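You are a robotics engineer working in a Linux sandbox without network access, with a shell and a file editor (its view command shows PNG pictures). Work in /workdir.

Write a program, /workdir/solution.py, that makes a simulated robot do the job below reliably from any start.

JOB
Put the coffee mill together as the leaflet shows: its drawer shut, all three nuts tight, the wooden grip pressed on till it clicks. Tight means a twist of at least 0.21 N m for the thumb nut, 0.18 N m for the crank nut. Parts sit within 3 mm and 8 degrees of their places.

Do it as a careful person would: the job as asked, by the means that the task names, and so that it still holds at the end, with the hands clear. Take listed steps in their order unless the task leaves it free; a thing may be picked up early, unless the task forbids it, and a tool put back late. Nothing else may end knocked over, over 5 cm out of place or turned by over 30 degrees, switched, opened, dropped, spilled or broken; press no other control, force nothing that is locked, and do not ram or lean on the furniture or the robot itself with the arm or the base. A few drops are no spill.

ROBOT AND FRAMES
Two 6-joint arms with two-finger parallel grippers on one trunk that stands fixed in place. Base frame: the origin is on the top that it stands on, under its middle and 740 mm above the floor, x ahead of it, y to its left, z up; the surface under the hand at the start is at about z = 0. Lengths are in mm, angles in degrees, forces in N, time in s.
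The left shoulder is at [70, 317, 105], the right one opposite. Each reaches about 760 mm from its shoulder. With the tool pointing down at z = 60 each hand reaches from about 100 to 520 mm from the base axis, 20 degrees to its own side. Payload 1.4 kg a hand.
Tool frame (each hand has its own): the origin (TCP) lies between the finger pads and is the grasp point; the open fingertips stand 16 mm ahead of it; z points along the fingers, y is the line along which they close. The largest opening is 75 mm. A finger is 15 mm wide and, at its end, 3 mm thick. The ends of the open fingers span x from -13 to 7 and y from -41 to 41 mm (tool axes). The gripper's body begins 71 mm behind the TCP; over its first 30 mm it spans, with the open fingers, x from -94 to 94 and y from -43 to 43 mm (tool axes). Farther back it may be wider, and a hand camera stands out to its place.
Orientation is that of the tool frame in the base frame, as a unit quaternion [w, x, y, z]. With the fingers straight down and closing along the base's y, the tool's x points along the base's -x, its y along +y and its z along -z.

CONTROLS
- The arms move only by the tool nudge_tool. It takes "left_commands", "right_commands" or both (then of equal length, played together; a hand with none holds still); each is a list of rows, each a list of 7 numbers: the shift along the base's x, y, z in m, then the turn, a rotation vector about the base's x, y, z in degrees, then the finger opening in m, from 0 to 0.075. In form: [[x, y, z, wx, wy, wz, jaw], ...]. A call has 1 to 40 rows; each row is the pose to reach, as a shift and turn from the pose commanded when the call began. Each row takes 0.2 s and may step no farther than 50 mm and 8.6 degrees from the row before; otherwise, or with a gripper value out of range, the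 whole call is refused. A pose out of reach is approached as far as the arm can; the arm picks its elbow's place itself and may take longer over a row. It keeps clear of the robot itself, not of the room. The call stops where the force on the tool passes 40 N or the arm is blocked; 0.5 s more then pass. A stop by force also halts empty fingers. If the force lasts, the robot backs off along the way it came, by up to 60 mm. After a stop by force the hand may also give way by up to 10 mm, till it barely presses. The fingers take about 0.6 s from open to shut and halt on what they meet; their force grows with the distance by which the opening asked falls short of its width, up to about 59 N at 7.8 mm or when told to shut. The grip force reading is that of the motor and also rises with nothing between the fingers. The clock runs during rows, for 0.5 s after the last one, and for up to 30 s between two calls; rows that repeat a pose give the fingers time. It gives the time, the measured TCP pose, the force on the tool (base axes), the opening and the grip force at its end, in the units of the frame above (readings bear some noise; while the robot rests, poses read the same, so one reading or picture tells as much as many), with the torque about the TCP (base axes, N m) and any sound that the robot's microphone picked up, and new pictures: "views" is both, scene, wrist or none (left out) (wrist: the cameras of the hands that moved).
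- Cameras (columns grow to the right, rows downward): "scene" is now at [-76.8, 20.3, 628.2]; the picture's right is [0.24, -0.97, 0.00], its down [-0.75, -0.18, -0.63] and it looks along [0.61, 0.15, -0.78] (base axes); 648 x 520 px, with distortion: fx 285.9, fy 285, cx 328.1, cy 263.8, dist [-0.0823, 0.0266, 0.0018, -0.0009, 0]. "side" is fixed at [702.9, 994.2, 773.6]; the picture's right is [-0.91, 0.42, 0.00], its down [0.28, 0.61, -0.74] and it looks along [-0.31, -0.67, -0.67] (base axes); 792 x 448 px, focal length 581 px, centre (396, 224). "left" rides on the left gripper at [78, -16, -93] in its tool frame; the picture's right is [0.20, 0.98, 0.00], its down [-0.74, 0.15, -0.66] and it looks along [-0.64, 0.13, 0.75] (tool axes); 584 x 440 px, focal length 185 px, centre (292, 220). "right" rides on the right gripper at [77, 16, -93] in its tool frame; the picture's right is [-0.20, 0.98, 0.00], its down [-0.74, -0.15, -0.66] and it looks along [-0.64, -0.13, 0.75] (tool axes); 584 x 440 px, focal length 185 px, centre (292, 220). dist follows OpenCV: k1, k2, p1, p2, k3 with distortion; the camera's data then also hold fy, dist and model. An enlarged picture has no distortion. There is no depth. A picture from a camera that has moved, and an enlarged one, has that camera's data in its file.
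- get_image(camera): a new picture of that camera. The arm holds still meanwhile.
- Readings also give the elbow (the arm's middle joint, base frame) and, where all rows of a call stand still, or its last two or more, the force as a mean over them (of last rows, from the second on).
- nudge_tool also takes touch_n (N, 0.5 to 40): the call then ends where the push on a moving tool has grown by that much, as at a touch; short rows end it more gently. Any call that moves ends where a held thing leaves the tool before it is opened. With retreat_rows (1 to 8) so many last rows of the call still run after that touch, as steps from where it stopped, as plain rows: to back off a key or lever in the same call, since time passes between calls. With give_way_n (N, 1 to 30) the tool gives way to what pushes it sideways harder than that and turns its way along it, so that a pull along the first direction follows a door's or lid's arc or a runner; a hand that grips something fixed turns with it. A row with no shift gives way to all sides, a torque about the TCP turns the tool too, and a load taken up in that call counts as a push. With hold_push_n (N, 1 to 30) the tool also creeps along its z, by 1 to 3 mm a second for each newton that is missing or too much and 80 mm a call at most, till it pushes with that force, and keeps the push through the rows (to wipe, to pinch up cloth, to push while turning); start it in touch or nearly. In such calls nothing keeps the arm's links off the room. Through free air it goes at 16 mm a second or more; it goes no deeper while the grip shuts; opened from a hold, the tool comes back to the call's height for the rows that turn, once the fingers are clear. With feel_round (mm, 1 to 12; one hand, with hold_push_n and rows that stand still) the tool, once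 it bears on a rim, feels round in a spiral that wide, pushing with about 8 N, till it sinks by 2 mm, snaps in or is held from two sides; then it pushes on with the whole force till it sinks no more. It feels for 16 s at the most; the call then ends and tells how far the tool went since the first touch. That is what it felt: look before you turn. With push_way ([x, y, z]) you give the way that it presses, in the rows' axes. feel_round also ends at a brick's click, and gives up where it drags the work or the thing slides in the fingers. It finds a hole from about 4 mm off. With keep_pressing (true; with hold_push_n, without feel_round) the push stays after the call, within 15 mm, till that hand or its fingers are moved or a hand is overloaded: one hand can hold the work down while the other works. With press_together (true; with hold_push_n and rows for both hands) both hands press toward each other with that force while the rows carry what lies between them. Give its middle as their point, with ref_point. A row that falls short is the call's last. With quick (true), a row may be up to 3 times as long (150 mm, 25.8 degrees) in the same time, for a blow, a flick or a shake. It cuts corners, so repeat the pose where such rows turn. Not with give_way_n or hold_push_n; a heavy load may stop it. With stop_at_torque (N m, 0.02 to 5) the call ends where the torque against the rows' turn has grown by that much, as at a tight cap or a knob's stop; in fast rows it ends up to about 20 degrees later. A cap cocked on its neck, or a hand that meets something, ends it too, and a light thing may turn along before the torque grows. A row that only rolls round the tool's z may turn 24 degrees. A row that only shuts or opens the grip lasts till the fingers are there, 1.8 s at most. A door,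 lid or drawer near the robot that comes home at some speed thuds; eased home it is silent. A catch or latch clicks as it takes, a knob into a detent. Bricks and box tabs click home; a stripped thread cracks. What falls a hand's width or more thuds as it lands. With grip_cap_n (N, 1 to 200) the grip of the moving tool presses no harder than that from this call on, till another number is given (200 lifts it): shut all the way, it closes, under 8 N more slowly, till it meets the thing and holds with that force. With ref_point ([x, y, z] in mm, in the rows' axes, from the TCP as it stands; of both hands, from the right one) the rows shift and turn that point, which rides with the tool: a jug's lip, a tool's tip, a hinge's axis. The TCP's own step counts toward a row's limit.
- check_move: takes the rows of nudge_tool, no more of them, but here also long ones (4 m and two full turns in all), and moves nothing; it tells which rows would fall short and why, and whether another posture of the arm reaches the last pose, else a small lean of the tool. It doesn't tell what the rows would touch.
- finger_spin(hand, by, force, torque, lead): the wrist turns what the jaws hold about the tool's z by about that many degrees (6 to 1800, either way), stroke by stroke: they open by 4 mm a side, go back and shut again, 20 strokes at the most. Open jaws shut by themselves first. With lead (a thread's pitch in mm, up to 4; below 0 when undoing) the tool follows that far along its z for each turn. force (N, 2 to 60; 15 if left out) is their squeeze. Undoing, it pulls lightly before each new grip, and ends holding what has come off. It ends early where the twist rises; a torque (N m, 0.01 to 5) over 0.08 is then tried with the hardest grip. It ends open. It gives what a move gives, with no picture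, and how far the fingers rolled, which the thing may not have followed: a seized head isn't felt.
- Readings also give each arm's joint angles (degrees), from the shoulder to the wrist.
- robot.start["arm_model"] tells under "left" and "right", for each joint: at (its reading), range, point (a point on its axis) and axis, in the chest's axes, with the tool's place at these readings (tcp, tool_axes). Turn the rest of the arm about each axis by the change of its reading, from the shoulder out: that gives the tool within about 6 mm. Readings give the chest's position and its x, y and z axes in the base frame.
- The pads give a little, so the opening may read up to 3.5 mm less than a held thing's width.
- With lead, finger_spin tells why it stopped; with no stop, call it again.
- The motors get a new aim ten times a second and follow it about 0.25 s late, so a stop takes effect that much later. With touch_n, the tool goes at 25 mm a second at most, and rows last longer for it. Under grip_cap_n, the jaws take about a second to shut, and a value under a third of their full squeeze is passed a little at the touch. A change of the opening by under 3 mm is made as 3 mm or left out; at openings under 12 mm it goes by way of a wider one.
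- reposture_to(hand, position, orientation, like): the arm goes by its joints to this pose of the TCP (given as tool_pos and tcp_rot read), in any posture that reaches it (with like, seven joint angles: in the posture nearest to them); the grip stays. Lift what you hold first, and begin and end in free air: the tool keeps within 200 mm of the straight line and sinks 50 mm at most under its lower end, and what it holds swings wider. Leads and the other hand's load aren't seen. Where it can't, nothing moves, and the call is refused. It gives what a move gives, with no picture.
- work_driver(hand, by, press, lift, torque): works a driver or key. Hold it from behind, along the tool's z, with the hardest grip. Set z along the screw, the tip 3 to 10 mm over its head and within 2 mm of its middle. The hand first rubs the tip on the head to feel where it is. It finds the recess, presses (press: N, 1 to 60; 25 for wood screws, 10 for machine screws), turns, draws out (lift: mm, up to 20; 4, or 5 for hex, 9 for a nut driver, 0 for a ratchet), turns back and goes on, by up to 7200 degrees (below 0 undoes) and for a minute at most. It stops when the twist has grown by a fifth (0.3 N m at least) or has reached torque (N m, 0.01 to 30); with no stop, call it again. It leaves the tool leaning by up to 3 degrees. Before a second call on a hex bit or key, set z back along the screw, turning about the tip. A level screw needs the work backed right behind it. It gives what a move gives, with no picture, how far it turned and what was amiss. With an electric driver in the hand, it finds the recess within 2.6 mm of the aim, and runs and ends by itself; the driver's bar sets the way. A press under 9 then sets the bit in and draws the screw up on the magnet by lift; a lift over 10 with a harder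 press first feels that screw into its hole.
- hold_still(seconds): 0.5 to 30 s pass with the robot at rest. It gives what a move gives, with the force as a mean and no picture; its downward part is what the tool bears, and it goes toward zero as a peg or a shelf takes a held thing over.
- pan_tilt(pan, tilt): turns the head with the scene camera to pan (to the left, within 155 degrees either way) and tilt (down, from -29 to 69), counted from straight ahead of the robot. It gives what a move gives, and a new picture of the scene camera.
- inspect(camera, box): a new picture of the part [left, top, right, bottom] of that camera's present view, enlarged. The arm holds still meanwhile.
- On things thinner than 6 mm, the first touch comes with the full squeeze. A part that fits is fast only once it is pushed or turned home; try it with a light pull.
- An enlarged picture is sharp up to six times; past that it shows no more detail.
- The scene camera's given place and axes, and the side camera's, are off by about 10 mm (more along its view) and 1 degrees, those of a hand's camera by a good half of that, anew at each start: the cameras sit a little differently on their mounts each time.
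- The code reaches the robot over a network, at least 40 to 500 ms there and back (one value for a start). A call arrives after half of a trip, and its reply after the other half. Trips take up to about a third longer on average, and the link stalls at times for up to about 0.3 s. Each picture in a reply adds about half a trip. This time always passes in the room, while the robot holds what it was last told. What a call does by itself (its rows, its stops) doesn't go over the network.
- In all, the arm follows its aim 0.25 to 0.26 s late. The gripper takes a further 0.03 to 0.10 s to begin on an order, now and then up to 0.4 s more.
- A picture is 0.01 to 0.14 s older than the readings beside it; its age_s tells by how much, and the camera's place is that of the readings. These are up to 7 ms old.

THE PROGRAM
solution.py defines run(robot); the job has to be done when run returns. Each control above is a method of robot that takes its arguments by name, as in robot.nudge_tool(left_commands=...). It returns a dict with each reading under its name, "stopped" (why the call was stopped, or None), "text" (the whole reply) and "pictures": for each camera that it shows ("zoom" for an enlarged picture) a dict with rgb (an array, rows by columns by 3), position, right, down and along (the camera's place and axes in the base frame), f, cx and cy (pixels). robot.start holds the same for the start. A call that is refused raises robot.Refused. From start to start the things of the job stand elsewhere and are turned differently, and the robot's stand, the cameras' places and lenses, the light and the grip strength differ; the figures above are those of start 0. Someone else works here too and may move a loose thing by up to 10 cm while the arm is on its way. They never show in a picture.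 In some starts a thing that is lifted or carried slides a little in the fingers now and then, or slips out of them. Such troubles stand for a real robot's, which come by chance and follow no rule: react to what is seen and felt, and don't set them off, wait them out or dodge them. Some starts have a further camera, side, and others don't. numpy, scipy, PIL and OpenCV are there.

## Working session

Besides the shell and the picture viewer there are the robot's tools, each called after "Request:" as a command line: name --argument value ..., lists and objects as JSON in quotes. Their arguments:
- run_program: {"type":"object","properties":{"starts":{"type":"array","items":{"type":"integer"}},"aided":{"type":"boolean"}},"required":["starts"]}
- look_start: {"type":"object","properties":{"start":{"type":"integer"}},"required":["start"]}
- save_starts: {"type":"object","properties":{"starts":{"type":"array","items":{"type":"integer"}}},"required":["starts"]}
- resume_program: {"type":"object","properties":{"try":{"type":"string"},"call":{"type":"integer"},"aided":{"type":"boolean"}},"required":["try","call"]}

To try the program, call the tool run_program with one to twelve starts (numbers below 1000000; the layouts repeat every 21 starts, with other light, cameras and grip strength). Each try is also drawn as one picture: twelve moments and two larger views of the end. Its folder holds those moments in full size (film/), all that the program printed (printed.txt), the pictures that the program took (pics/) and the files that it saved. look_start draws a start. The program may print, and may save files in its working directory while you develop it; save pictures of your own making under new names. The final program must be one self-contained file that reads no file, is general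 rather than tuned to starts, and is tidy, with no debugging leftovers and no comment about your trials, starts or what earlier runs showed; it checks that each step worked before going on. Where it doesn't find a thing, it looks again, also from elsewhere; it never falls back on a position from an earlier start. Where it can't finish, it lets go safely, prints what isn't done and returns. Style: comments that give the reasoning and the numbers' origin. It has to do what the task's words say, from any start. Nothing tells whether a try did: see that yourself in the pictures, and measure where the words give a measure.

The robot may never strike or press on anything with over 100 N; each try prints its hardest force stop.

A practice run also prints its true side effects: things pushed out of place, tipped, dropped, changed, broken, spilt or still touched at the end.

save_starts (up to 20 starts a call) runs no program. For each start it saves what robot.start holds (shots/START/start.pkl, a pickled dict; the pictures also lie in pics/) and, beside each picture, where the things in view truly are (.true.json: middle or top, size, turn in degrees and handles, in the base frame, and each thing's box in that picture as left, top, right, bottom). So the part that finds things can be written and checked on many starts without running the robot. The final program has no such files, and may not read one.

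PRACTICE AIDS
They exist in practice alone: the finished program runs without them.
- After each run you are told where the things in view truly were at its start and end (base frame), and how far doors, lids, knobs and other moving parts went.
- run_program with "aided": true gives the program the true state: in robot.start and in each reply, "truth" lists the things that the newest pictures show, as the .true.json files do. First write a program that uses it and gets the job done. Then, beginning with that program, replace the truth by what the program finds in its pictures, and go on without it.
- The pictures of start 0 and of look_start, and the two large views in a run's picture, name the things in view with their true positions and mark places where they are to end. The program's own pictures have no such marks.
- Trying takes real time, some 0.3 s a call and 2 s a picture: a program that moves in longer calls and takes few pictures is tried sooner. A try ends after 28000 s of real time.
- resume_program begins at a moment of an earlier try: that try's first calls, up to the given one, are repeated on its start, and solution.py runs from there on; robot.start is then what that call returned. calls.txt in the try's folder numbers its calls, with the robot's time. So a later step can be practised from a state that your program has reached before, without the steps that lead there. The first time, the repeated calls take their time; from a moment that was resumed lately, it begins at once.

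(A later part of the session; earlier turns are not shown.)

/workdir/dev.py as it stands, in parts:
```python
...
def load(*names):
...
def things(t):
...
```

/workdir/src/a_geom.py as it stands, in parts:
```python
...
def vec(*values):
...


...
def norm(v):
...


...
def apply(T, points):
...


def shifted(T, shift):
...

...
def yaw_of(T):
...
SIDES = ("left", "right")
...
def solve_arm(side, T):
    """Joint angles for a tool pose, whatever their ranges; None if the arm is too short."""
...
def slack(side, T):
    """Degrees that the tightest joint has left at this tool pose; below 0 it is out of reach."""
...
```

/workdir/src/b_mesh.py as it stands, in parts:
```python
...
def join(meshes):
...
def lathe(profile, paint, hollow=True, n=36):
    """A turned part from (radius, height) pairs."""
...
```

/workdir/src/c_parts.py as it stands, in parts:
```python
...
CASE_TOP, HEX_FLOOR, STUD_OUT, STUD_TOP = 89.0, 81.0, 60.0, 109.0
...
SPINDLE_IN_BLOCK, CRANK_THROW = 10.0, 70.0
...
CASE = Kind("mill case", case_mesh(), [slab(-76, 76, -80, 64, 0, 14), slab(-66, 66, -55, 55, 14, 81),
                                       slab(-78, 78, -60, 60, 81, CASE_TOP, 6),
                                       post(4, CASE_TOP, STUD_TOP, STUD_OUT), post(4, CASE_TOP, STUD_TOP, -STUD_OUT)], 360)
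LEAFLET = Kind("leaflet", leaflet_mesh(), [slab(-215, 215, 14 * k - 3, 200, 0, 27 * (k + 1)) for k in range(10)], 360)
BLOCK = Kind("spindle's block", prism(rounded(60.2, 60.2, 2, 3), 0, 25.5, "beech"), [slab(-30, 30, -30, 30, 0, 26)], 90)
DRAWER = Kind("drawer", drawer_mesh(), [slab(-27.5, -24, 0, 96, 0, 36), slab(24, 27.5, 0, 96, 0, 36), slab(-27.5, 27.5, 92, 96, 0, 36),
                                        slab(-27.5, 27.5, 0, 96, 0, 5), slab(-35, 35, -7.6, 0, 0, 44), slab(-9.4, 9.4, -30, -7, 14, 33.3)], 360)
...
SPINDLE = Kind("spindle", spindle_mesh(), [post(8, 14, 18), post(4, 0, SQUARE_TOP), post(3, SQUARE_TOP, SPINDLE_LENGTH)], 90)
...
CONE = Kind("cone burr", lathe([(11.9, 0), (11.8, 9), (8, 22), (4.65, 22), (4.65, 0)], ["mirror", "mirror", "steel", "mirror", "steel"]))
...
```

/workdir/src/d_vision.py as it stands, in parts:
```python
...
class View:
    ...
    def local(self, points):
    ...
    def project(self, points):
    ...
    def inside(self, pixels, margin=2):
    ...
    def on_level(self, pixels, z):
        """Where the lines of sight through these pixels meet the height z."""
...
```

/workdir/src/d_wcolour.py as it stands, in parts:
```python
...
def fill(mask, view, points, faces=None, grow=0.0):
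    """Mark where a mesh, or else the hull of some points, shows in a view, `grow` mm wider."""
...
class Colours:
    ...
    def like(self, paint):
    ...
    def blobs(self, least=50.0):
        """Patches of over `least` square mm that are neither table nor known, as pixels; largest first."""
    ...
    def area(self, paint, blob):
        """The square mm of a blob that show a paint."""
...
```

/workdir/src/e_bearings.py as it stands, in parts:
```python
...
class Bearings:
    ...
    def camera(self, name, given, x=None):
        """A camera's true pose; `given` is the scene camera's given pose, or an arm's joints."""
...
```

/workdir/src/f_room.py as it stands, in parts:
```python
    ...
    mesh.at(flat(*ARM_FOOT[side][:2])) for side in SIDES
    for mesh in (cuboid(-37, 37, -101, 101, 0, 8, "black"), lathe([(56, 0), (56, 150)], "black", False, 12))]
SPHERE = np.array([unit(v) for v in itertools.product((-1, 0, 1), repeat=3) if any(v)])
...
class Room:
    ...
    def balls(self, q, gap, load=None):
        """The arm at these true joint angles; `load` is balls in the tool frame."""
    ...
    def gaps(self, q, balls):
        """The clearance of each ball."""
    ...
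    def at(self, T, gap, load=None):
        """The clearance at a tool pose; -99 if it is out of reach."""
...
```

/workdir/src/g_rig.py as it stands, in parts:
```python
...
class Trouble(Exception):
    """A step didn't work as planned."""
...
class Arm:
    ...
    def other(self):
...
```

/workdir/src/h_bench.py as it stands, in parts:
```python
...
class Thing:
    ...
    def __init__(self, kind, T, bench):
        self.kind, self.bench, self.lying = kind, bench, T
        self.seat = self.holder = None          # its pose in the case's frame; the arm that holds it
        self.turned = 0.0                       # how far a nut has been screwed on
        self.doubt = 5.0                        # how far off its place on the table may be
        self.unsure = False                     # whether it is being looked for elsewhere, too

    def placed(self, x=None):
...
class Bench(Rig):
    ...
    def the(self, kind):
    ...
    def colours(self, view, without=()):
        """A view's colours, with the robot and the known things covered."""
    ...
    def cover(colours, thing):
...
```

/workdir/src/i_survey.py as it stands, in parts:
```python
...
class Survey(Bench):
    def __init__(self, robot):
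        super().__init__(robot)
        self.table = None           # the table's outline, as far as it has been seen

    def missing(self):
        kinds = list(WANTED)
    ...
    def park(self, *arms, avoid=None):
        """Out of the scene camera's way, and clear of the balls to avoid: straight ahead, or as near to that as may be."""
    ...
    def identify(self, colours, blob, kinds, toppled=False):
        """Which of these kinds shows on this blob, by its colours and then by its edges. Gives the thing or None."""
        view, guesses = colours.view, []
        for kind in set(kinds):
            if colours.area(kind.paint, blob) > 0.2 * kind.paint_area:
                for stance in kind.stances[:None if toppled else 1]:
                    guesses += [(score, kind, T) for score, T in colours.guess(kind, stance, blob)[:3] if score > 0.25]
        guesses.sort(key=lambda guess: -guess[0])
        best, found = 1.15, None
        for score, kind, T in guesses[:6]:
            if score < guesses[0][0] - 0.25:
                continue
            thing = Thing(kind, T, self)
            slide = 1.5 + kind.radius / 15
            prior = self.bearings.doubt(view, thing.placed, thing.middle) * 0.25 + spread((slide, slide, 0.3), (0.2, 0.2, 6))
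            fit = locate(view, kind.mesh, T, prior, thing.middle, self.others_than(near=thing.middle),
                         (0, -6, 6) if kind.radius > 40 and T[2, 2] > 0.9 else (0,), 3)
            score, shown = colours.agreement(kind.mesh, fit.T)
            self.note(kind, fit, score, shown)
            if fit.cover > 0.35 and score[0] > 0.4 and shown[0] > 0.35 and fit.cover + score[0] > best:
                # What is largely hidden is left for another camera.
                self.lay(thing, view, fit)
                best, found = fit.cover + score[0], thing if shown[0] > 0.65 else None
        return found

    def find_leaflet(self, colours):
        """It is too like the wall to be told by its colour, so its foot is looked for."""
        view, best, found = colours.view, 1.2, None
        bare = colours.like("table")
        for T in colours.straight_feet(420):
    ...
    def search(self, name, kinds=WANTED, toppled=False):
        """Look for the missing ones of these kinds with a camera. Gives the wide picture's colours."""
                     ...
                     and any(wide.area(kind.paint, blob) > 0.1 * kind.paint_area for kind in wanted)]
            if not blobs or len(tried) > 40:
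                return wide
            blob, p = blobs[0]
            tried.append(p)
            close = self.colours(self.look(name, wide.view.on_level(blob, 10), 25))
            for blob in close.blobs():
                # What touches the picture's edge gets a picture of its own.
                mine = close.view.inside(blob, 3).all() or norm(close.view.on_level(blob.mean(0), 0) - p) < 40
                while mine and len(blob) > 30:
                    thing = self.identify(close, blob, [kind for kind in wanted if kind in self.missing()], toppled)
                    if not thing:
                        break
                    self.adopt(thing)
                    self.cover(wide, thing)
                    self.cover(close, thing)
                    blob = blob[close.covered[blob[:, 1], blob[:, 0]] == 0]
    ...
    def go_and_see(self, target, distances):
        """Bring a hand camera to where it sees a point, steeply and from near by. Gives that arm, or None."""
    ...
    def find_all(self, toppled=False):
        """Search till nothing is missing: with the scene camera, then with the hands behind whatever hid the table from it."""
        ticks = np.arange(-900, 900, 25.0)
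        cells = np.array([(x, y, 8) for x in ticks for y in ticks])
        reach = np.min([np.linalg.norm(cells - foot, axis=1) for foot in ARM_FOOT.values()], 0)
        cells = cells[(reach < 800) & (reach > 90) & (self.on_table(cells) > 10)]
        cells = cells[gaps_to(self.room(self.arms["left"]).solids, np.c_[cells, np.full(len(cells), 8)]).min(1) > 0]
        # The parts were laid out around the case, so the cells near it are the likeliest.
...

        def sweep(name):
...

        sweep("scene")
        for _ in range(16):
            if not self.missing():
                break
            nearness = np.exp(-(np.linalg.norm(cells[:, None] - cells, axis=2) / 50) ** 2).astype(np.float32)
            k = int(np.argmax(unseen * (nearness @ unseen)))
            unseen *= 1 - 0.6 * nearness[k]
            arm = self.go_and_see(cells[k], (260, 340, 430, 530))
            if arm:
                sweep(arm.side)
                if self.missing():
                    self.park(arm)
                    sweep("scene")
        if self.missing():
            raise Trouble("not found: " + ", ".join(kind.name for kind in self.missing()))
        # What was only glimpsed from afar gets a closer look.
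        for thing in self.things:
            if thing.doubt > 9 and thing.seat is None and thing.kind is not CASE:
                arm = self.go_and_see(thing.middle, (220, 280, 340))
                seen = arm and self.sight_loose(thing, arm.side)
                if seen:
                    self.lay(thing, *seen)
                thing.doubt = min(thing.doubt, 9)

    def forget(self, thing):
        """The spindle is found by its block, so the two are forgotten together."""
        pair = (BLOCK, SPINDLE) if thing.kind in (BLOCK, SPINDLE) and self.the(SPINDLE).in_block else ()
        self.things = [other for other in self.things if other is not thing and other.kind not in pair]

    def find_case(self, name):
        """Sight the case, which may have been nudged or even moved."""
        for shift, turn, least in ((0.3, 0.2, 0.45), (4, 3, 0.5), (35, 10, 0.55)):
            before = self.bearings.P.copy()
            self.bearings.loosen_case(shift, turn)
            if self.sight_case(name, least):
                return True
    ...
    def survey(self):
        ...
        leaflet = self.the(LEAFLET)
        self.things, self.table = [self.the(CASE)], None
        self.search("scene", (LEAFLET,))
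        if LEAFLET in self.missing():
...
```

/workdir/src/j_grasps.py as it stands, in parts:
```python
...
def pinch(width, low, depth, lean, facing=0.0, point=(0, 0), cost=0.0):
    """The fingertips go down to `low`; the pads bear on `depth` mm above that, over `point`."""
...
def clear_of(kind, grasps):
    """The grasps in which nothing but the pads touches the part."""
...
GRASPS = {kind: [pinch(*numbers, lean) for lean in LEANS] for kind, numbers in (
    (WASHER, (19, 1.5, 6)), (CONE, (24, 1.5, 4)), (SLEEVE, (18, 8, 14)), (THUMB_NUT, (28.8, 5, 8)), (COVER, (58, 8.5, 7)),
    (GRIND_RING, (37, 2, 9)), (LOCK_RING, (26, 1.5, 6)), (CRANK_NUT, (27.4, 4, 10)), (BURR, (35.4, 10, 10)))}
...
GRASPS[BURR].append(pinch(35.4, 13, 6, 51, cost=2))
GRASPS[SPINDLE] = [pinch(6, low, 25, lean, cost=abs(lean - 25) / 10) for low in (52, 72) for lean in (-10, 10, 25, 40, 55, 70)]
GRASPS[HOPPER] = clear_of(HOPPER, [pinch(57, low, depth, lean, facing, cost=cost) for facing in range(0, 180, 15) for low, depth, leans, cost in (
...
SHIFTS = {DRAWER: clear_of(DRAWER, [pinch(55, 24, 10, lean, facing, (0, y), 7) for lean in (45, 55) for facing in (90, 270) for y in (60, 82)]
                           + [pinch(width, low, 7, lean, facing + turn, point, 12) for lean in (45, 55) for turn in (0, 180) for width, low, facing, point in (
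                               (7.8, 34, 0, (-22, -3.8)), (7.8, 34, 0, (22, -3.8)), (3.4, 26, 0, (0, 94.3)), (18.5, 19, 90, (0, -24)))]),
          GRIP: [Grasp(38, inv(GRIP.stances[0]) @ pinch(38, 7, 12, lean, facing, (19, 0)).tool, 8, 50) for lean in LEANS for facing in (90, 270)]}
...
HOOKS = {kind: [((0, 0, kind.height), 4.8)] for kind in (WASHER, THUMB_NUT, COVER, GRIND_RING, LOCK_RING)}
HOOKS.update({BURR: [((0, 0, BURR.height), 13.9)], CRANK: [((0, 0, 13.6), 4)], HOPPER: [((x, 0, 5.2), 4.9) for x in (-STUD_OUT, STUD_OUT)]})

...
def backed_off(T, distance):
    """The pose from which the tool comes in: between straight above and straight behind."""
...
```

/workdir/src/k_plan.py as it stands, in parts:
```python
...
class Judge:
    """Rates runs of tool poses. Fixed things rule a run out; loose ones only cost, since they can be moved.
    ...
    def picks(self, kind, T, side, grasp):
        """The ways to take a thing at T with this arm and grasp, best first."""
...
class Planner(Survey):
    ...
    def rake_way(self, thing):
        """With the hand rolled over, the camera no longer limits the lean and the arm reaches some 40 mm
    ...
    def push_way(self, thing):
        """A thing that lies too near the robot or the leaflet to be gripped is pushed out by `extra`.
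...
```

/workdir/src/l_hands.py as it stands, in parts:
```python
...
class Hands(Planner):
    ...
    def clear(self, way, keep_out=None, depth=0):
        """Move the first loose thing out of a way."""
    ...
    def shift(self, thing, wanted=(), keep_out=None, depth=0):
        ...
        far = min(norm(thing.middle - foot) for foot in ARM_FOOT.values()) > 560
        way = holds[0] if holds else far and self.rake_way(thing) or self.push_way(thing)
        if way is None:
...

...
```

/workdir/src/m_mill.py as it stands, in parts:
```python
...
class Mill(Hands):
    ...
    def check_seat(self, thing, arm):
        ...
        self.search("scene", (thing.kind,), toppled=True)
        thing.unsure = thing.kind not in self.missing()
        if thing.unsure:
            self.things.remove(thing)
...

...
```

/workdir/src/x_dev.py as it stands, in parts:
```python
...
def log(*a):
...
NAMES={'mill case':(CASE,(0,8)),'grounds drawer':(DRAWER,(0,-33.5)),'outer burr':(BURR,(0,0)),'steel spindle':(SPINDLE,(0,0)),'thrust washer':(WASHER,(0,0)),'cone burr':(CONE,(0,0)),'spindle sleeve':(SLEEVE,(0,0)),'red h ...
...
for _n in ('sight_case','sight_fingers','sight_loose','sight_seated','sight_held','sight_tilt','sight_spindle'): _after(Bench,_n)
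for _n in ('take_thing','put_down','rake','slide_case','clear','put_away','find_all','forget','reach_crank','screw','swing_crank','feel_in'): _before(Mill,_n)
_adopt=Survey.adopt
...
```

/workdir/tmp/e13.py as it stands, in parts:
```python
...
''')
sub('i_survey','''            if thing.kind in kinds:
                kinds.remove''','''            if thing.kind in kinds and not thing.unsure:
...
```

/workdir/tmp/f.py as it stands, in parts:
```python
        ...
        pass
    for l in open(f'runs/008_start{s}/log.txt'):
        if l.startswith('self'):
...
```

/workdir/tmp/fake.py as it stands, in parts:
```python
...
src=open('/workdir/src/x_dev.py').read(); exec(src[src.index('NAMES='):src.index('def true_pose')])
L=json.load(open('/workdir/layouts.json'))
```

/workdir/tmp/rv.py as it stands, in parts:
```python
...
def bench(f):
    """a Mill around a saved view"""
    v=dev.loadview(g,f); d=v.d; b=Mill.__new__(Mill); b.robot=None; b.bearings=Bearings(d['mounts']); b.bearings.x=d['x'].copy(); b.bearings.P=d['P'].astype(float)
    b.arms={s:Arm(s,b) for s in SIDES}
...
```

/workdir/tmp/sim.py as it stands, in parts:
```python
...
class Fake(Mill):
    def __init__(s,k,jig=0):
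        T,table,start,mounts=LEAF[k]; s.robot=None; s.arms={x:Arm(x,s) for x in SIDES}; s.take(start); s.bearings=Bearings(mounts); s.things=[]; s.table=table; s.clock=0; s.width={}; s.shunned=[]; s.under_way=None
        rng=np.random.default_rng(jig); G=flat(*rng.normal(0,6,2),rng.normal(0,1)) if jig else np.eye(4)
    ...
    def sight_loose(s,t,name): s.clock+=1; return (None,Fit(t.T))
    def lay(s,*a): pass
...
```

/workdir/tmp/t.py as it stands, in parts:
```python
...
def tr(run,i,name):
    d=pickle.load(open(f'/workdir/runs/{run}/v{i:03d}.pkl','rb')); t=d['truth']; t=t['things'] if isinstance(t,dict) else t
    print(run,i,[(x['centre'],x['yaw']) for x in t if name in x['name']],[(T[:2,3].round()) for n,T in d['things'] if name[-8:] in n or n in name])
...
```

View /workdir/tmp/a.png

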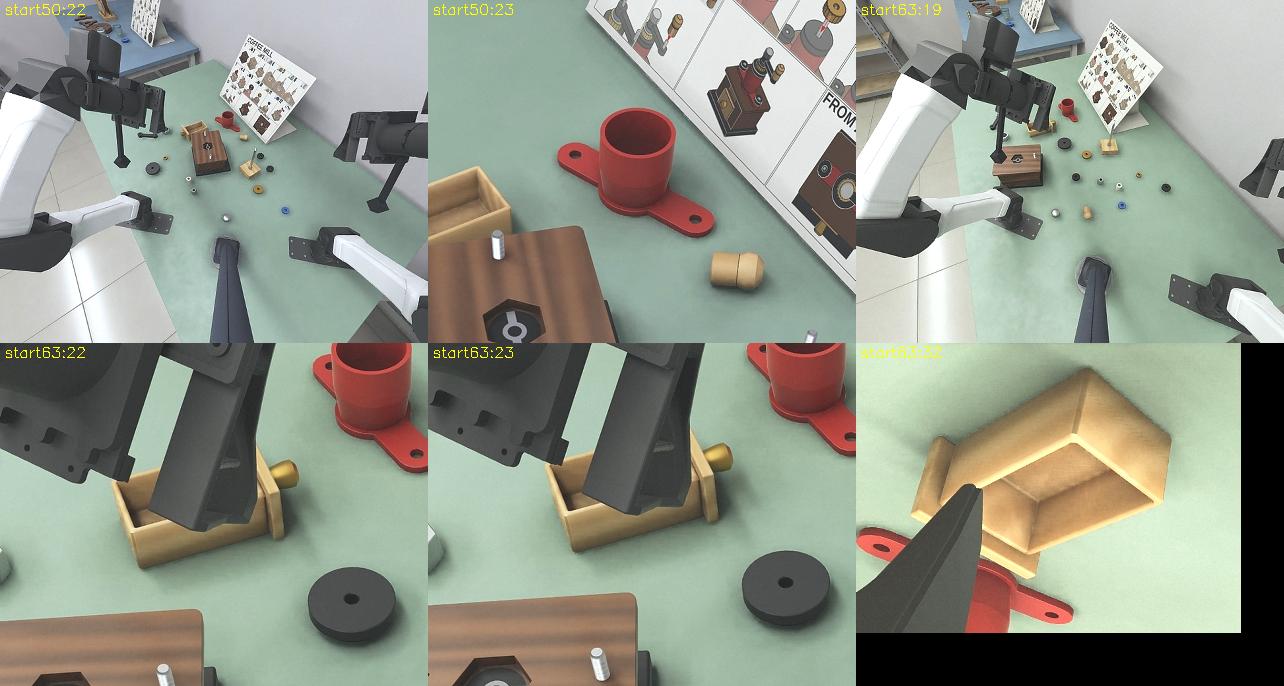

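```bash
cd /workdir && cat > tmp/ids.py <<'E'
from tmp.rv import *
import re
out=[]
for run in sys.argv[1:]:
    L=open(run+'/log.txt').read()
    if 'STEP 1' in L: L=L[:L.index('STEP 1')]
    ids=sorted({int(x) for x in re.findall(r'FOUND.* v(\d+)',L)})[:26]; truth={}
    for i in range(0,6):
        t=pickle.load(open(f'{run}/v{i:03d}.pkl','rb'))['truth']
    s=int(run.split('start')[1]); lay=L_=json.load(open('/workdir/layouts.json')).get(str(s%21))
    tr=[(NAMES[t['name']][0],np.array(t['centre'])) for t in lay]; tr+=[(BLOCK,c*(1,1,0.15)) for k,c in tr if k is SPINDLE]
    for i in ids:
        if i<12: continue
        b,v=bench(f'{run}/v{i:03d}.pkl'); b.table=None
        for t in b.things: t.unsure=False
        try: close=b.colours(v)
        except KeyError: continue
        notes=[]; b.note=lambda *a:notes.append(a)
        for blob in close.blobs():
            while len(blob)>30 and v.inside(blob,3).all():
                notes.clear(); th=b.identify(close,blob,[k for k in b.missing() if k is not LEAFLET])
                if not th: break
                k,fit,sc,sh=max((n for n in notes if n[0] is th.kind),key=lambda n:n[1].cover+n[2][0])
                err=min(norm((c-th.middle)[:2]) for kk,c in tr if kk is k)
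                m=np.zeros_like(close.covered); fill(m,v,apply(fit.T,k.mesh.points),k.mesh.faces,0); ring=np.zeros_like(m); fill(ring,v,apply(fit.T,k.mesh.points),None,5); m2=np.zeros_like(m); fill(m2,v,apply(fit.T,k.mesh.points),None,1.5); ring=(ring>0)&(m2==0)
                print(run[5:],i,v.name,k.name.replace(' ','_'),'FALSE' if err>25 else 'true','%.0f merit %.2f cover %.2f score %.2f shown %.2f ringtable %.2f'%(err,fit.cover+sc[0],fit.cover,sc[0],sh[0],(close.like('table')*(1-close.covered))[ring].mean()),flush=True)
                b.things.append(th); b.cover(close,th); blob=blob[close.covered[blob[:,1],blob[:,0]]==0]
E
(./py tmp/ids.py runs/034_start* runs/031_start* > tmp/o1.txt 2>&1 & ./py tmp/ids.py runs/027_start* runs/029_start* > tmp/o2.txt 2>&1; wait); cat tmp/o1.txt tmp/o2.txt > tmp/ids.txt; grep -c true tmp/ids.txt; grep -v true tmp/ids.txt | head -20; grep true tmp/ids.txt | sort -k8 -n | head -30
```

```text
200
034_start43 39 right hopper_cover FALSE 37 merit 1.45 cover 0.68 score 0.77 shown 1.00 ringtable 0.99
034_start43 138 right hopper_cover FALSE 37 merit 1.42 cover 0.67 score 0.76 shown 1.00 ringtable 0.98
034_start43 147 left drawer FALSE 26 merit 1.51 cover 0.66 score 0.85 shown 1.00 ringtable 0.98
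034_start49 33 left drawer FALSE 25 merit 1.51 cover 0.70 score 0.81 shown 0.68 ringtable 0.65
034_start63 22 scene thrust_washer FALSE 435 merit 1.26 cover 0.48 score 0.79 shown 0.99 ringtable 0.60
034_start63 23 scene wooden_grip FALSE 419 merit 1.26 cover 0.48 score 0.77 shown 0.80 ringtable 0.50
031_start21 22 scene thrust_washer FALSE 434 merit 1.21 cover 0.51 score 0.71 shown 1.00 ringtable 0.68
034_start50 209 scene crank_nut true 2 merit 1.19 cover 0.40 score 0.78 shown 1.00 ringtable 0.98
034_start50 275 scene crank_nut true 2 merit 1.19 cover 0.39 score 0.79 shown 1.00 ringtable 0.98
034_start59 24 scene wooden_grip true 12 merit 1.23 cover 0.60 score 0.63 shown 1.00 ringtable 1.00
034_start47 33 right drawer true 4 merit 1.25 cover 0.59 score 0.67 shown 0.71 ringtable 0.64
031_start13 20 scene drawer true 2 merit 1.33 cover 0.52 score 0.81 shown 0.82 ringtable 0.59
034_start57 37 right outer_burr true 10 merit 1.36 cover 0.59 score 0.77 shown 1.00 ringtable 0.98
034_start43 41 right outer_burr true 23 merit 1.40 cover 0.57 score 0.83 shown 1.00 ringtable 1.00
034_start47 27 scene thumb_nut true 1 merit 1.41 cover 0.70 score 0.71 shown 1.00 ringtable 0.97
034_start63 33 left outer_burr true 6 merit 1.41 cover 0.69 score 0.72 shown 1.00 ringtable 0.89
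034_start59 33 left hopper_cover true 19 merit 1.42 cover 0.71 score 0.72 shown 1.00 ringtable 0.94
031_start21 34 right outer_burr true 16 merit 1.43 cover 0.57 score 0.85 shown 0.98 ringtable 0.74
034_start57 31 right drawer true 7 merit 1.43 cover 0.64 score 0.79 shown 1.00 ringtable 0.85
034_start57 54 right grind_ring true 3 merit 1.43 cover 0.64 score 0.80 shown 1.00 ringtable 0.93
031_start38 34 left hopper_cover true 18 merit 1.45 cover 0.69 score 0.76 shown 1.00 ringtable 0.96
034_start44 26 scene thumb_nut true 2 merit 1.45 cover 0.66 score 0.79 shown 1.00 ringtable 0.92
034_start47 50 left thrust_washer true 4 merit 1.45 cover 0.83 score 0.62 shown 1.00 ringtable 1.00
034_start52 26 scene crank_nut true 2 merit 1.46 cover 0.56 score 0.89 shown 1.00 ringtable 1.00
034_start52 27 scene thrust_washer true 1 merit 1.46 cover 0.55 score 0.91 shown 0.96 ringtable 0.72
034_start59 24 scene cone_burr true 11 merit 1.47 cover 0.56 score 0.90 shown 1.00 ringtable 0.99
034_start43 139 right outer_burr true 23 merit 1.48 cover 0.65 score 0.83 shown 1.00 ringtable 1.00
034_start59 24 scene thumb_nut true 7 merit 1.48 cover 0.71 score 0.77 shown 1.00 ringtable 1.00
034_start63 32 left drawer true 7 merit 1.49 cover 0.69 score 0.79 shown 0.74 ringtable 0.53
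034_start52 28 scene thumb_nut true 2 merit 1.50 cover 0.68 score 0.83 shown 1.00 ringtable 1.00
031_start13 21 scene crank_nut true 6 merit 1.51 cover 0.59 score 0.93 shown 1.00 ringtable 1.00
034_start44 27 scene thumb_nut true 1 merit 1.51 cover 0.60 score 0.91 shown 1.00 ringtable 0.99
034_start47 29 scene thumb_nut true 2 merit 1.51 cover 0.80 score 0.71 shown 1.00 ringtable 0.97
034_start43 129 scene thumb_nut true 10 merit 1.52 cover 0.66 score 0.86 shown 1.00 ringtable 1.00
034_start43 28 scene thumb_nut true 9 merit 1.52 cover 0.66 score 0.85 shown 1.00 ringtable 1.00
034_start48 38 right hopper_cover true 9 merit 1.52 cover 0.69 score 0.83 shown 0.97 ringtable 0.72
034_start52 26 scene thumb_nut true 3 merit 1.52 cover 0.65 score 0.87 shown 1.00 ringtable 1.00
```

```bash
cd /workdir && cat > tmp/t.py <<'E'
from tmp.rv import *
b,v=bench('runs/034_start50/v023.pkl'); b.table=None
close=b.colours(v); b.note=lambda k,fit,sc,sh:print('   ',k.name,'%.2f %.2f %.2f'%(fit.cover,sc[0],sh[0]))
print([t.kind.name for t in b.things], v.size)
for blob in close.blobs():
    print(len(blob),blob.min(0),blob.max(0),v.inside(blob,3).all(),v.on_level(blob.mean(0),0)); b.identify(close,blob,[k for k in b.missing() if k is not LEAFLET])
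b,v=bench('runs/034_start50/v022.pkl'); b.table=None
close=b.colours(v)
for blob in close.blobs()[:6]: print(len(blob),blob.min(0),blob.max(0),v.on_level(blob.mean(0),0))
E
./py tmp/t.py; grep -n "def inside" -A6 src/d_vision.py
```

```text
['mill case', 'leaflet'] [648. 520.]
25142 [195 162] [436 362] True [615.69  89.25   0.  ]
    hopper 0.88 0.95 1.00
    hopper 0.63 0.63 1.00
6727 [  3 251] [130 349] False [560.25 210.98   0.  ]
    spindle's block 0.49 0.92 0.67
    drawer 0.59 0.88 0.43
    drawer 0.58 0.88 0.44
    drawer 0.53 0.62 0.48
4324 [427 381] [510 441] True [521.97  -3.04   0.  ]
    wooden grip 0.84 0.94 1.00
    wooden grip 0.49 0.88 1.00
280 [572 500] [589 519] False [466.31 -63.83   0.  ]
    cone burr 0.07 0.29 1.00
847 [325 167] [366 201] [610.83  85.25   0.  ]
678 [273 183] [316 214] [525.33 242.93   0.  ]
693 [363 242] [396 272] [341.95 -49.43   0.  ]
244 [223 248] [241 263] [268.18 348.21   0.  ]
161 [363 203] [378 214] [519.1  -6.6   0. ]
232 [384 279] [400 295] [255.63 -90.72   0.  ]
30:    def inside(self, pixels, margin=2):
31-        return ((pixels > margin) & (pixels < self.size - 1 - margin)).all(-1)
32-
33-    def rays(self, pixels):
34-        d = (np.asarray(pixels, float) - self.centre) / self.f
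35-        return np.concatenate([d, np.ones(d.shape[:-1] + (1,))], -1) @ self.camera[:3, :3].T
36-
```

```bash
cd /workdir && cat > tmp/t.py <<'E'
from tmp.rv import *
for i in range(20,130):
    d=pickle.load(open(f'runs/034_start43/v{i:03d}.pkl','rb'))
    if d['f']>320: continue
    b,v=bench(f'runs/034_start43/v{i:03d}.pkl'); p=vec(138,272,11); at=v.project(p)
    if v.local(p)[2]>0 and v.inside(at):
        b.table=None; c=b.colours(v); x,y=at.astype(int); t=d['truth']; t=t['things'] if isinstance(t,dict) else t
        print(i,v.name,at.round(),'dist %.0f'%norm(v.local(p)),'blind',v.blind[y,x],'cov',c.covered[y,x],'beyond',c.beyond[y,x],any('cone' in x['name'] for x in t))
E
./py tmp/t.py | head -40
```

```text
20 scene [277. 339.] dist 697 blind 0 cov 0 beyond 0 True
21 scene [277. 339.] dist 697 blind 0 cov 0 beyond 0 True
34 scene [277. 339.] dist 697 blind 0 cov 0 beyond 0 True
38 right [468.  92.] dist 578 blind 0 cov 0 beyond 0 True
42 scene [277. 339.] dist 697 blind 0 cov 0 beyond 0 True
48 scene [277. 339.] dist 697 blind 0 cov 0 beyond 0 True
53 scene [277. 339.] dist 697 blind 0 cov 0 beyond 0 True
57 scene [277. 339.] dist 697 blind 0 cov 0 beyond 0 True
62 scene [277. 339.] dist 697 blind 0 cov 0 beyond 0 True
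66 scene [277. 339.] dist 697 blind 0 cov 0 beyond 0 True
70 scene [277. 339.] dist 697 blind 0 cov 0 beyond 0 True
73 right [554.  12.] dist 313 blind 0 cov 0 beyond 0 True
74 scene [277. 339.] dist 697 blind 0 cov 0 beyond 0 True
78 scene [277. 339.] dist 697 blind 0 cov 0 beyond 0 True
82 scene [277. 339.] dist 697 blind 0 cov 0 beyond 0 True
87 scene [277. 339.] dist 697 blind 0 cov 0 beyond 0 True
91 scene [277. 339.] dist 697 blind 0 cov 0 beyond 0 True
96 scene [277. 339.] dist 697 blind 0 cov 0 beyond 0 True
99 right [519. 108.] dist 413 blind 0 cov 0 beyond 0 True
100 scene [277. 339.] dist 697 blind 0 cov 0 beyond 0 True
107 scene [277. 339.] dist 697 blind 0 cov 0 beyond 0 True
108 scene [277. 339.] dist 697 blind 0 cov 0 beyond 0 True
121 scene [277. 339.] dist 697 blind 0 cov 0 beyond 0 True
122 scene [277. 339.] dist 697 blind 0 cov 0 beyond 0 True
```

```bash
cd /workdir && cat > tmp/t.py <<'E'
from tmp.rv import *
ims=[]
for i in range(21,36):
    b,v=bench(f'runs/034_start43/v{i:03d}.pkl'); p=vec(138,272,11); at=v.project(p)
    if v.inside(at) and v.f>400:
        b.table=None; c=b.colours(v); im=v.rgb[...,::-1].copy(); im[c.covered>0]=(im[c.covered>0]*0.6+(0,0,60)).astype(np.uint8); ims.append(im); print(i)
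        b.note=lambda k,fit,sc,sh:print('   ',k.name,'%.2f %.2f %.2f'%(fit.cover,sc[0],sh[0]))
        for blob in c.blobs():
            print(len(blob),v.on_level(blob.mean(0),0),c.area(CONE.paint,blob),CONE.paint_area); b.identify(c,blob,[CONE])
b,v=bench(f'runs/034_start43/v034.pkl'); b.table=None; c=b.colours(v); im=v.rgb[...,::-1].copy(); im[c.covered>0]=(im[c.covered>0]*0.6+(0,0,60)).astype(np.uint8)
print([(v.on_level(x.mean(0),0),len(x),c.area(CONE.paint,x)) for x in c.blobs()],CONE.paint,CONE.paint_area)
ims.append(cv2.resize(im[274:404,196:358],(648,520),interpolation=cv2.INTER_CUBIC))
cv2.imwrite('tmp/a.png',np.hstack(ims[-2:]))
E
./py tmp/t.py
```

```text
25
6767 [259.31 367.5    0.  ] 85.2458998339069 122.55729433981776
    cone burr 0.35 0.41 1.00
6392 [229.54 272.34   0.  ] 0.07320751100610329 122.55729433981776
3260 [144.2  198.44   0.  ] 0.34229616096960014 122.55729433981776
864 [131.02 279.94   0.  ] 94.43883998581612 122.55729433981776
    cone burr 0.75 0.83 0.64
26
4276 [141.18 196.88   0.  ] 0.7489311044511984 122.55729433981776
812 [131.26 279.95   0.  ] 96.16211473604233 122.55729433981776
    cone burr 0.75 0.85 0.63
30
864 [131.07 280.05   0.  ] 94.7607247239487 122.55729433981776
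    cone burr 0.78 0.83 0.61
[(array([407.6 , 459.06,   0.  ]), 482, np.float64(1.4775352930432664)), (array([913.13, 713.31,   0.  ]), 8, np.float64(10.799429563765713)), (array([128.75, 275.43,   0.  ]), 28, np.float64(137.09699184384982)), (array([ 13.54, 246.36,   0.  ]), 27, np.float64(3.4924582403606923)), (array([873.49, 755.38,   0.  ]), 6, np.float64(38.2852012163662)), (array([ 14.26, 214.81,   0.  ]), 18, np.float64(11.873316782598831))] steel 122.55729433981776
```

View /workdir/tmp/a.png

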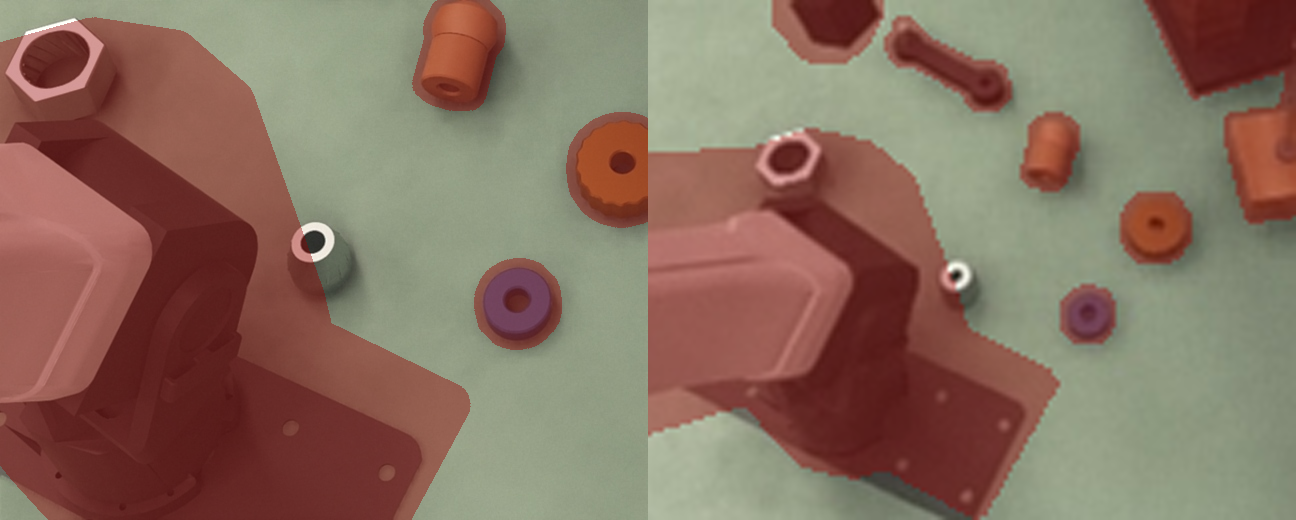

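```bash
cd /workdir && cat > tmp/e15.py <<'E'
from tmp.ed import *
sub('j_grasps','''GRASPS[SPINDLE] = [pinch(6, low, 25, lean, cost=abs(lean - 25) / 10) for low in (52, 72) for lean in (-10, 10, 25, 40, 55, 70)]''',
'''GRASPS[SPINDLE] = clear_of(SPINDLE, [pinch(6, low, 25, lean, cost=abs(lean - 35) / 10) for low in (52, 72) for lean in (-10, 10, 25, 40, 55, 70)])''')
sub('f_room','''lathe([(56, 0), (56, 150)], "black", False, 12))]''','''lathe([(42, 0), (56, 80), (56, 150)], "black", False, 12))]''')
sub('h_bench','''        self.unsure = False                     # whether it is being looked for elsewhere, too
''','''        self.faint = False                      # whether it was made out only poorly, or in part
        self.unsure = False                     # whether it is being looked for elsewhere, too
''')
sub('i_survey','''        self.table = None           # the table's outline, as far as it has been seen
''','''        self.table = None           # the table's outline, as far as it has been seen
        self.refuted = []           # faint finds that a closer look didn't bear out
''')
sub('i_survey','''            if fit.cover > 0.35 and score[0] > 0.4 and shown[0] > 0.35 and fit.cover + score[0] > best:
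                # What is largely hidden is left for another camera.
                self.lay(thing, view, fit)
                best, found = fit.cover + score[0], thing if shown[0] > 0.65 else None
        return found
''','''            if fit.cover > 0.35 and score[0] > 0.4 and shown[0] > 0.35 and fit.cover + score[0] > best:
                self.lay(thing, view, fit)
                best, found = fit.cover + score[0], thing
                # The corner of a half hidden thing can pass for a small one with a merit of up to 1.3.
                thing.faint = best < 1.38 or shown[0] < 0.8
                refuted = any(other.kind is kind and norm(other.middle - thing.middle) < 15 for other in self.refuted)
                if thing.faint and refuted or shown[0] < (0.45 if best > 1.45 else 0.65):
                    found = None
        return found
''')
sub('i_survey','''close.view.inside(blob, 3).all()''','''close.view.inside(blob, 12).all()''')
cut('i_survey','''        sweep("scene")
        for _ in range(16):''','''    def forget(self, thing):''','''        sweep("scene")
        for _ in range(30):
            glimpsed = next((thing for thing in self.things if (thing.faint or thing.doubt > 9) and thing.kind is not CASE), None)
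            if glimpsed:
                arm = self.confirm(glimpsed)
            elif self.missing():
                nearness = np.exp(-(np.linalg.norm(cells[:, None] - cells, axis=2) / 50) ** 2).astype(np.float32)
                k = int(np.argmax(unseen * (nearness @ unseen)))
                unseen *= 1 - 0.6 * nearness[k]
                arm = self.go_and_see(cells[k], (260, 340, 430, 530))
            else:
                return
            if arm and self.missing():
                sweep(arm.side)
                if self.missing():
                    self.park(arm)
                    sweep("scene")
        if self.missing():
            raise Trouble("not found: " + ", ".join(kind.name for kind in self.missing()))

    def confirm(self, thing):
        """Take a closer look at what was seen faintly or from afar. Gives the arm that looked, or None."""
        arm = self.go_and_see(thing.middle, (220, 280, 340))
        seen = arm and self.sight_loose(thing, arm.side)
        if seen:
            self.lay(thing, *seen)
            if thing.kind is BLOCK and self.the(SPINDLE).in_block:
                self.the(SPINDLE).lying = shifted(thing.T, SPINDLE_IN_BLOCK * Z)
        elif arm and thing.faint:
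            self.refuted.append(thing)
            self.forget(thing)
        thing.faint, thing.doubt = False, min(thing.doubt, 9)
        return arm

''')
sub('i_survey','(reach > 90)','(reach > 65)')
sub('i_survey','''        if self.missing():
            self.search("scene", toppled=True)
        if self.missing():
''','''        if self.missing():
            self.search("scene", toppled=True)
        if self.missing() or any(thing.faint for thing in self.things if thing.loose):
''')
sub('i_survey','''        self.things, self.table = [self.the(CASE)], None
''','''        self.things, self.table, self.refuted = [self.the(CASE)], None, []
''')
sub('x_dev',"'find_all','forget',","'find_all','confirm','forget',")
E
./py tmp/e15.py; sed -i 's/s.shunned=\[\];/s.refuted=[]; s.shunned=[];/' tmp/sim.py; sed -i 's/b.robot=None; b.bearings/b.robot=None; b.refuted=[]; b.shunned=[]; b.table=None; b.bearings/' tmp/rv.py; grep -n "doubt" src/*.py | grep -v "bearings.doubt" | cut -c1-150
```

```text
src/e_bearings.py:100:    def doubt(self, view, placed, pivot):
src/h_bench.py:14:        self.doubt = 5.0                        # how far off its place on the table may be
src/h_bench.py:149:        return 4 + 3 * math.sqrt(np.trace(doubt[:3, :3]) / 3)
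src/h_bench.py:177:        view = self.look_at(thing, name, self.spare(name, thing) + 2.5 * thing.doubt)
src/h_bench.py:188:            yield T, blurred + spread((thing.doubt, thing.doubt, 0), (0.2, 0.2, 1.5 * thing.doubt))
src/i_survey.py:73:        thing.doubt = 2 + math.radians(0.15 if view.name == "scene" else 0.6) * (sight @ sight) / abs(sight[2])
src/i_survey.py:233:            glimpsed = next((thing for thing in self.things if (thing.faint or thing.doubt > 9) and thing.kind is not CASE), None)
src/i_survey.py:262:        thing.faint, thing.doubt = False, min(thing.doubt, 9)
src/l_hands.py:71:        thing.lying, thing.doubt = shifted(T, (before - T)[2, 3] * Z), 3.0
src/l_hands.py:116:        thing.lying, thing.doubt = shifted(thing.lying, (way.goal - thing.lying)[2, 3] * Z), 3.0
src/l_hands.py:131:        thing.lying, thing.doubt = shifted(thing.lying, way.extra / 2), 10.0
src/m_mill.py:45:            # The pads leave less doubt across the fingers than along them.
```

```bash
cd /workdir && cat > tmp/e16.py <<'E'
from tmp.ed import *
sub('i_survey','''if (thing.faint or thing.doubt > 9) and thing.kind is not CASE), None)''','''if (thing.faint or thing.doubt > 9) and (thing.loose or thing.kind is BLOCK)), None)''')
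sub('m_mill','''        thing.unsure = thing.kind not in self.missing()
''','''        for other in [other for other in self.things if other.faint and other.loose]:
            self.confirm(other)
        thing.unsure = thing.kind not in self.missing()
''')
E
./py tmp/e16.py; cat > tmp/st.py <<'E'
"""offline use of saved states"""
from tmp.fake import *
class U(pickle.Unpickler):
    def persistent_load(s,n):
        sh={n:v for n,v in g.items() if isinstance(v,(Kind,type))}
        for k,gs in GRASPS.items(): sh.update({'%s/%d'%(k.name,i):x for i,x in enumerate(gs+SHIFTS.get(k,[]))})
        return sh.get(n)
def state(run,n,view=None):
    b=U(open(f'/workdir/runs/{run}/state_{n}.pkl','rb')).load()[0]; b.refuted=[]
    for t in b.things: t.faint=False
    if view:
        d=pickle.load(open(f'/workdir/runs/{run}/v{view:03d}.pkl','rb')); left=list(b.things)
        for nm,T in d['things']:
            t=min((t for t in left if t.kind.name==nm),key=lambda t:norm(t.T-T)); left.remove(t)
            if t.seat is None: t.lying=T
    return b
def D(x): return x and '(%s lean %.0f w%.0f sc %.0f %s %s)'%(x.side,math.degrees(math.acos(np.clip(-x.grasp.tool[2,2],-1,1))),x.grasp.width,x.score,x.extra if np.isscalar(x.extra) else '',[t.kind.name for t in x.blockers])
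E
cat > tmp/t.py <<'E'
from tmp.st import *
b=state('034_start44',2,49); dr=b.the(DRAWER); print(dr.T[:3,3],yaw_of(dr.T),b.the(LEAFLET).T[:3,3],yaw_of(b.the(LEAFLET).T))
J=Judge(b,[dr])
print([D(w) for side in SIDES for gr in GRASPS[DRAWER]+SHIFTS[DRAWER] for w in J.picks(DRAWER,dr.T,side,gr)[:1]])
for side in SIDES:
  res=[]
  for gi,gr in enumerate(GRASPS[DRAWER]+SHIFTS[DRAWER]):
    tool=dr.T@gr.tool; ps=[tool,backed_off(tool,40)]; sl=min(slack(side,T) for T in ps)
    if sl<1: res.append((round(-200+sl),gi,gr.width,'slack')); continue
    gp=np.min([J.rooms[side].gaps(q,J.rooms[side].balls(q,gr.opening)) for q in [solve_arm(side,T) for T in ps]],0); res.append((round(gp.min(),1),gi,gr.width,gp.argmin()))
  print(side,sorted(res,key=lambda r:-r[0])[:6])
print(b.table.round())
E
./py tmp/t.py; grep -i "drawer" tmp/sim2.txt | head; ./py tmp/map.py 2
```

```text
[672.66  94.8    0.  ] -66.56306530952874 [ 559.32 -138.06    0.  ] -178.00000000000003
[]
left [(np.float64(-4.9), 61, 18.5, np.int64(168)), (-299, 0, 55, 'slack'), (-299, 1, 55, 'slack'), (-299, 2, 55, 'slack'), (-299, 3, 55, 'slack'), (-299, 4, 55, 'slack')]
right [(-209, 61, 18.5, 'slack'), (-299, 0, 55, 'slack'), (-299, 1, 55, 'slack'), (-299, 2, 55, 'slack'), (-299, 3, 55, 'slack'), (-299, 4, 55, 'slack')]
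[[1104. -146.]
 [1104.  -72.]
 [1103.    4.]
 [1095.  418.]
 [1091.  457.]
 [1075.  461.]
 [1067.  463.]
 [ 753.  471.]
 [ 732.  471.]
 [ -38.  469.]
 [-194.  469.]
 [-199.  465.]
 [-117. -428.]
 [-117. -430.]
 [-113. -431.]
 [-108. -432.]
 [ -95. -432.]
 [ 238. -432.]
 [ 346. -432.]
 [ 355. -432.]
 [ 382. -431.]
 [ 420. -431.]
 [ 461. -431.]
 [ 569. -429.]
 [1098. -291.]
 [1104. -276.]]
   make way for the drawer 13s cpu 0
   put the drawer in 14s cpu 0
      take drawer (left lean 55 sc -4 ) [701.54 109.8 ]
      PUT DOWN drawer [607. 325.]
      take drawer (left lean 35 sc 17 ) [640. 325.]
   shut the drawer 126s cpu 3
   see that the drawer is still shut 1151s cpu 24
```

View /workdir/tmp/a.png

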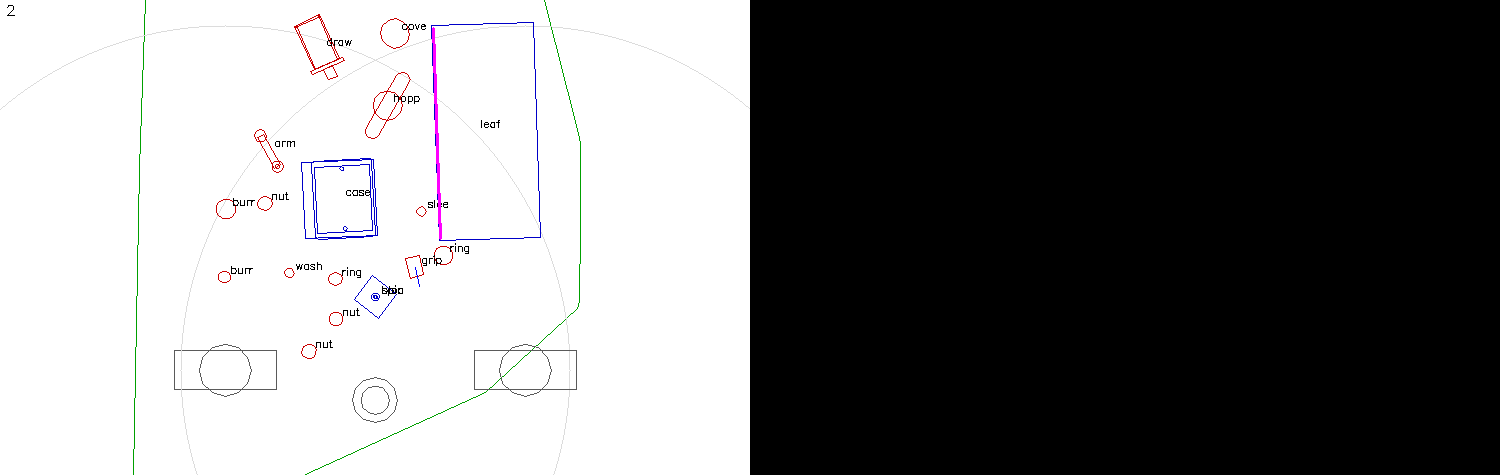

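```bash
cd /workdir && cat > tmp/e17.py <<'E'
from tmp.ed import *
sub('l_hands','far and self.rake_way(thing) or self.push_way(thing)','self.rake_way(thing) if far else self.push_way(thing)')
sub('j_grasps','''HOPPER: [((x, 0, 5.2), 4.9) for x in (-STUD_OUT, STUD_OUT)]})''','''HOPPER: [((x, 0, 5.2), 4.9) for x in (-STUD_OUT, STUD_OUT)],
              DRAWER: [((0, y, 35.4), 20) for y in (24, 48, 72)]})''')
E
./py tmp/e17.py; grep -n "DRAWER" src/c_parts.py | head; ./lg 034_start48 "STEP 5" | head -30;  grep -A8 "^#229 " runs/034_start48/replies.txt | cut -c1-420; grep -n "JOINT_LOW" src/a_geom.py; grep "^233\|^234\|^232" runs/034_start48/calls.txt | cut -c1-200
```

```text
99:DRAWER = Kind("drawer", drawer_mesh(), [slab(-27.5, -24, 0, 96, 0, 36), slab(24, 27.5, 0, 96, 0, 36), slab(-27.5, 27.5, 92, 96, 0, 36),
STEP 5 put the outer burr on #199 295s cpu 40 real 428
 > rake #200 295s cpu 41 outer burr way(left lean 55 w0 score -10 extra blk [])
 sight_loose v73 #202 outer burr left => fit(0.72 n592 s3.3 [ 1.5 -0.8 -4.1 0. 0.4 -2.2]) 
 sight_loose v74 #210 outer burr left => fit(0.74 n574 s3.6 [-10.2 5.8 -3.8 -0. 0.5 -0.1]) 
 > clear #210 313s cpu 42 way(left lean 51 w35 score -13 extra blk ['crank nut']) None 0.0
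 > take_thing #210 313s cpu 42 crank nut way(left lean 28 w27 score 20 extra blk [])
 sight_loose v75 #212 crank nut left => fit(0.65 n168 s0.7 [-3.1 -0.5 0.1 0. 0.1 0.5]) 
 sight_held v76 #217 left => fit(0.73 n145 s0.8 [-0. -0.1 -0.7 0.5 1.6 -0. ]) 
 > put_down #217 324s cpu 43 way(left lean 28 w27 score 20 extra blk [])
 sight_held v77 #219 left => fit(0.71 n152 s0.7 [-0.1 -0.1 -0.1 0.7 0. 0. ]) 
 > take_thing #223 332s cpu 43 outer burr way(left lean 51 w35 score 7 extra blk [])
 sight_loose v78 #225 outer burr left => fit(0.67 n542 s1.5 [-0.3 0.2 -1.8 0. 0. 0.7]) 
 sight_held v79 #229 left => fit(0.65 n301 s0.6 [ 0. -0.3 0.2 -0. 0.7 0.4]) 
 sight_held v80 #231 left => fit(0.61 n526 s1.6 [ 0.1 -0. -0.9 3.2 -1.7 0.9]) 
 sight_case v81 #232 left 0.5 => None 
 > feel_in #233 348s cpu 44 left
 !! #234 353s nudge_tool stopped in row 17 (left hand): the arm was blocked; the commanded pose is now the measured one ["left joints allow a turn about the tool's z of: 
 TROUBLE #235 354s stopped in row 17 (left hand): the arm was blocked; the commanded pose is now the measured one ['fit', 'put_on', 'w', 'feel_in', 'line', 'glide', 'play
 !! #239 364s nudge_tool stopped in row 32 (left hand): the arm was blocked; the commanded pose is now the measured one ["left joints allow a turn about the tool's z of: 
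 TROUBLE #239 364s stopped in row 32 (left hand): the arm was blocked; the commanded pose is now the measured one ['fit', 'put_on', 'travel', 'follow', 'glide', 'play']
 !! #244 367s nudge_tool None ['left hand out of reach, approached as far as the arm can: row 1 (row 1: joint 3, 4 at its end (1 is at the shoulder); short by 9.0 mm and 
 TROUBLE #244 367s the arm couldn't follow ['fit', 'put_on', 'travel', 'follow', 'glide', 'play']
 !! #249 370s nudge_tool None ['left hand out of reach, approached as far as the arm can: row 1 (row 1: joint 3, 4 at its end (1 is at the shoulder); short by 13.0 mm and
 TROUBLE #249 370s the arm couldn't follow ['fit', 'put_on', 'travel', 'follow', 'glide', 'play']
 !! #254 373s nudge_tool None ['left hand out of reach, approached as far as the arm can: row 1 (row 1: joint 3, 4 at its end (1 is at the shoulder); short by 8.0 mm and 
 TROUBLE #254 373s the arm couldn't follow ['fit', 'put_on', 'travel', 'follow', 'glide', 'play']
 !! #259 376s nudge_tool None ['left hand out of reach, approached as far as the arm can: row 1 (row 1: joint 3, 4 at its end (1 is at the shoulder); short by 12.0 mm and
 TROUBLE #259 376s the arm couldn't follow ['fit', 'put_on', 'travel', 'follow', 'glide', 'play']
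FAILED #259 376s the arm couldn't follow
 > put_away #261 377s cpu 47 left
#229 340.4 [471] inspect ['left', 4] [] None
#230 347.7 [478] nudge_tool [32] ["left joints allow a turn about the tool's z of: [60.0, -180.0]"] ('left', [399.7, -108.4, 168.7], [17.7, -7.7, 10.8], 35.3, 60.1)
#231 347.7 [479] inspect ['left', 4] [] None
#232 347.7 [481] inspect ['left', 4] [] None
#233 347.7 [482] inspect ['left', 4] [] None
#234 353.1 [486] nudge_tool [17] ["left joints allow a turn about the tool's z of: [0.0, 0.0]", 'stops so far: 1', 'stopped in row 17 (left hand): the arm was blocked; the commanded pose is now the measured one'] ('left', [396.4, -111.3, 158.3], [-0.6, 0.1, -1.4], 35.3, 59.9)
#235 354.1 [487] nudge_tool [2] ["left joints allow a turn about the tool's z of: [0.0, 0.0]", 'stops so far: 1'] ('left', [396.6, -111.2, 158.6], [-1.5, 0.8, -4.0], 35.3, 59.3)
#236 354.9 [487] nudge_tool [1] ["left joints allow a turn about the tool's z of: [0.0, 0.0]", 'stops so far: 1'] ('left', [396.5, -111.2, 158.6], [-2.3, 0.4, -3.7], 35.3, 59.8)
#237 355.6 [488] nudge_tool [1] ["right joints allow a turn about the tool's z of: [130.0, -140.0]", 'stops so far: 1'] ('right', [237.9, -260.5, 263.0], [0.0, -0.4, -1.0], 74.9, 0.0)
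135:JOINT_LOW = vec(-144, -84, FOREARM_BEND + 10, -84, -80, -114)
182:    return -99.0 if q is None else float(min((q - JOINT_LOW).min(), (JOINT_HIGH - q).min()))
232 348.2 s inspect
233 348.5 s inspect
234 353.1 s nudge_tool
```

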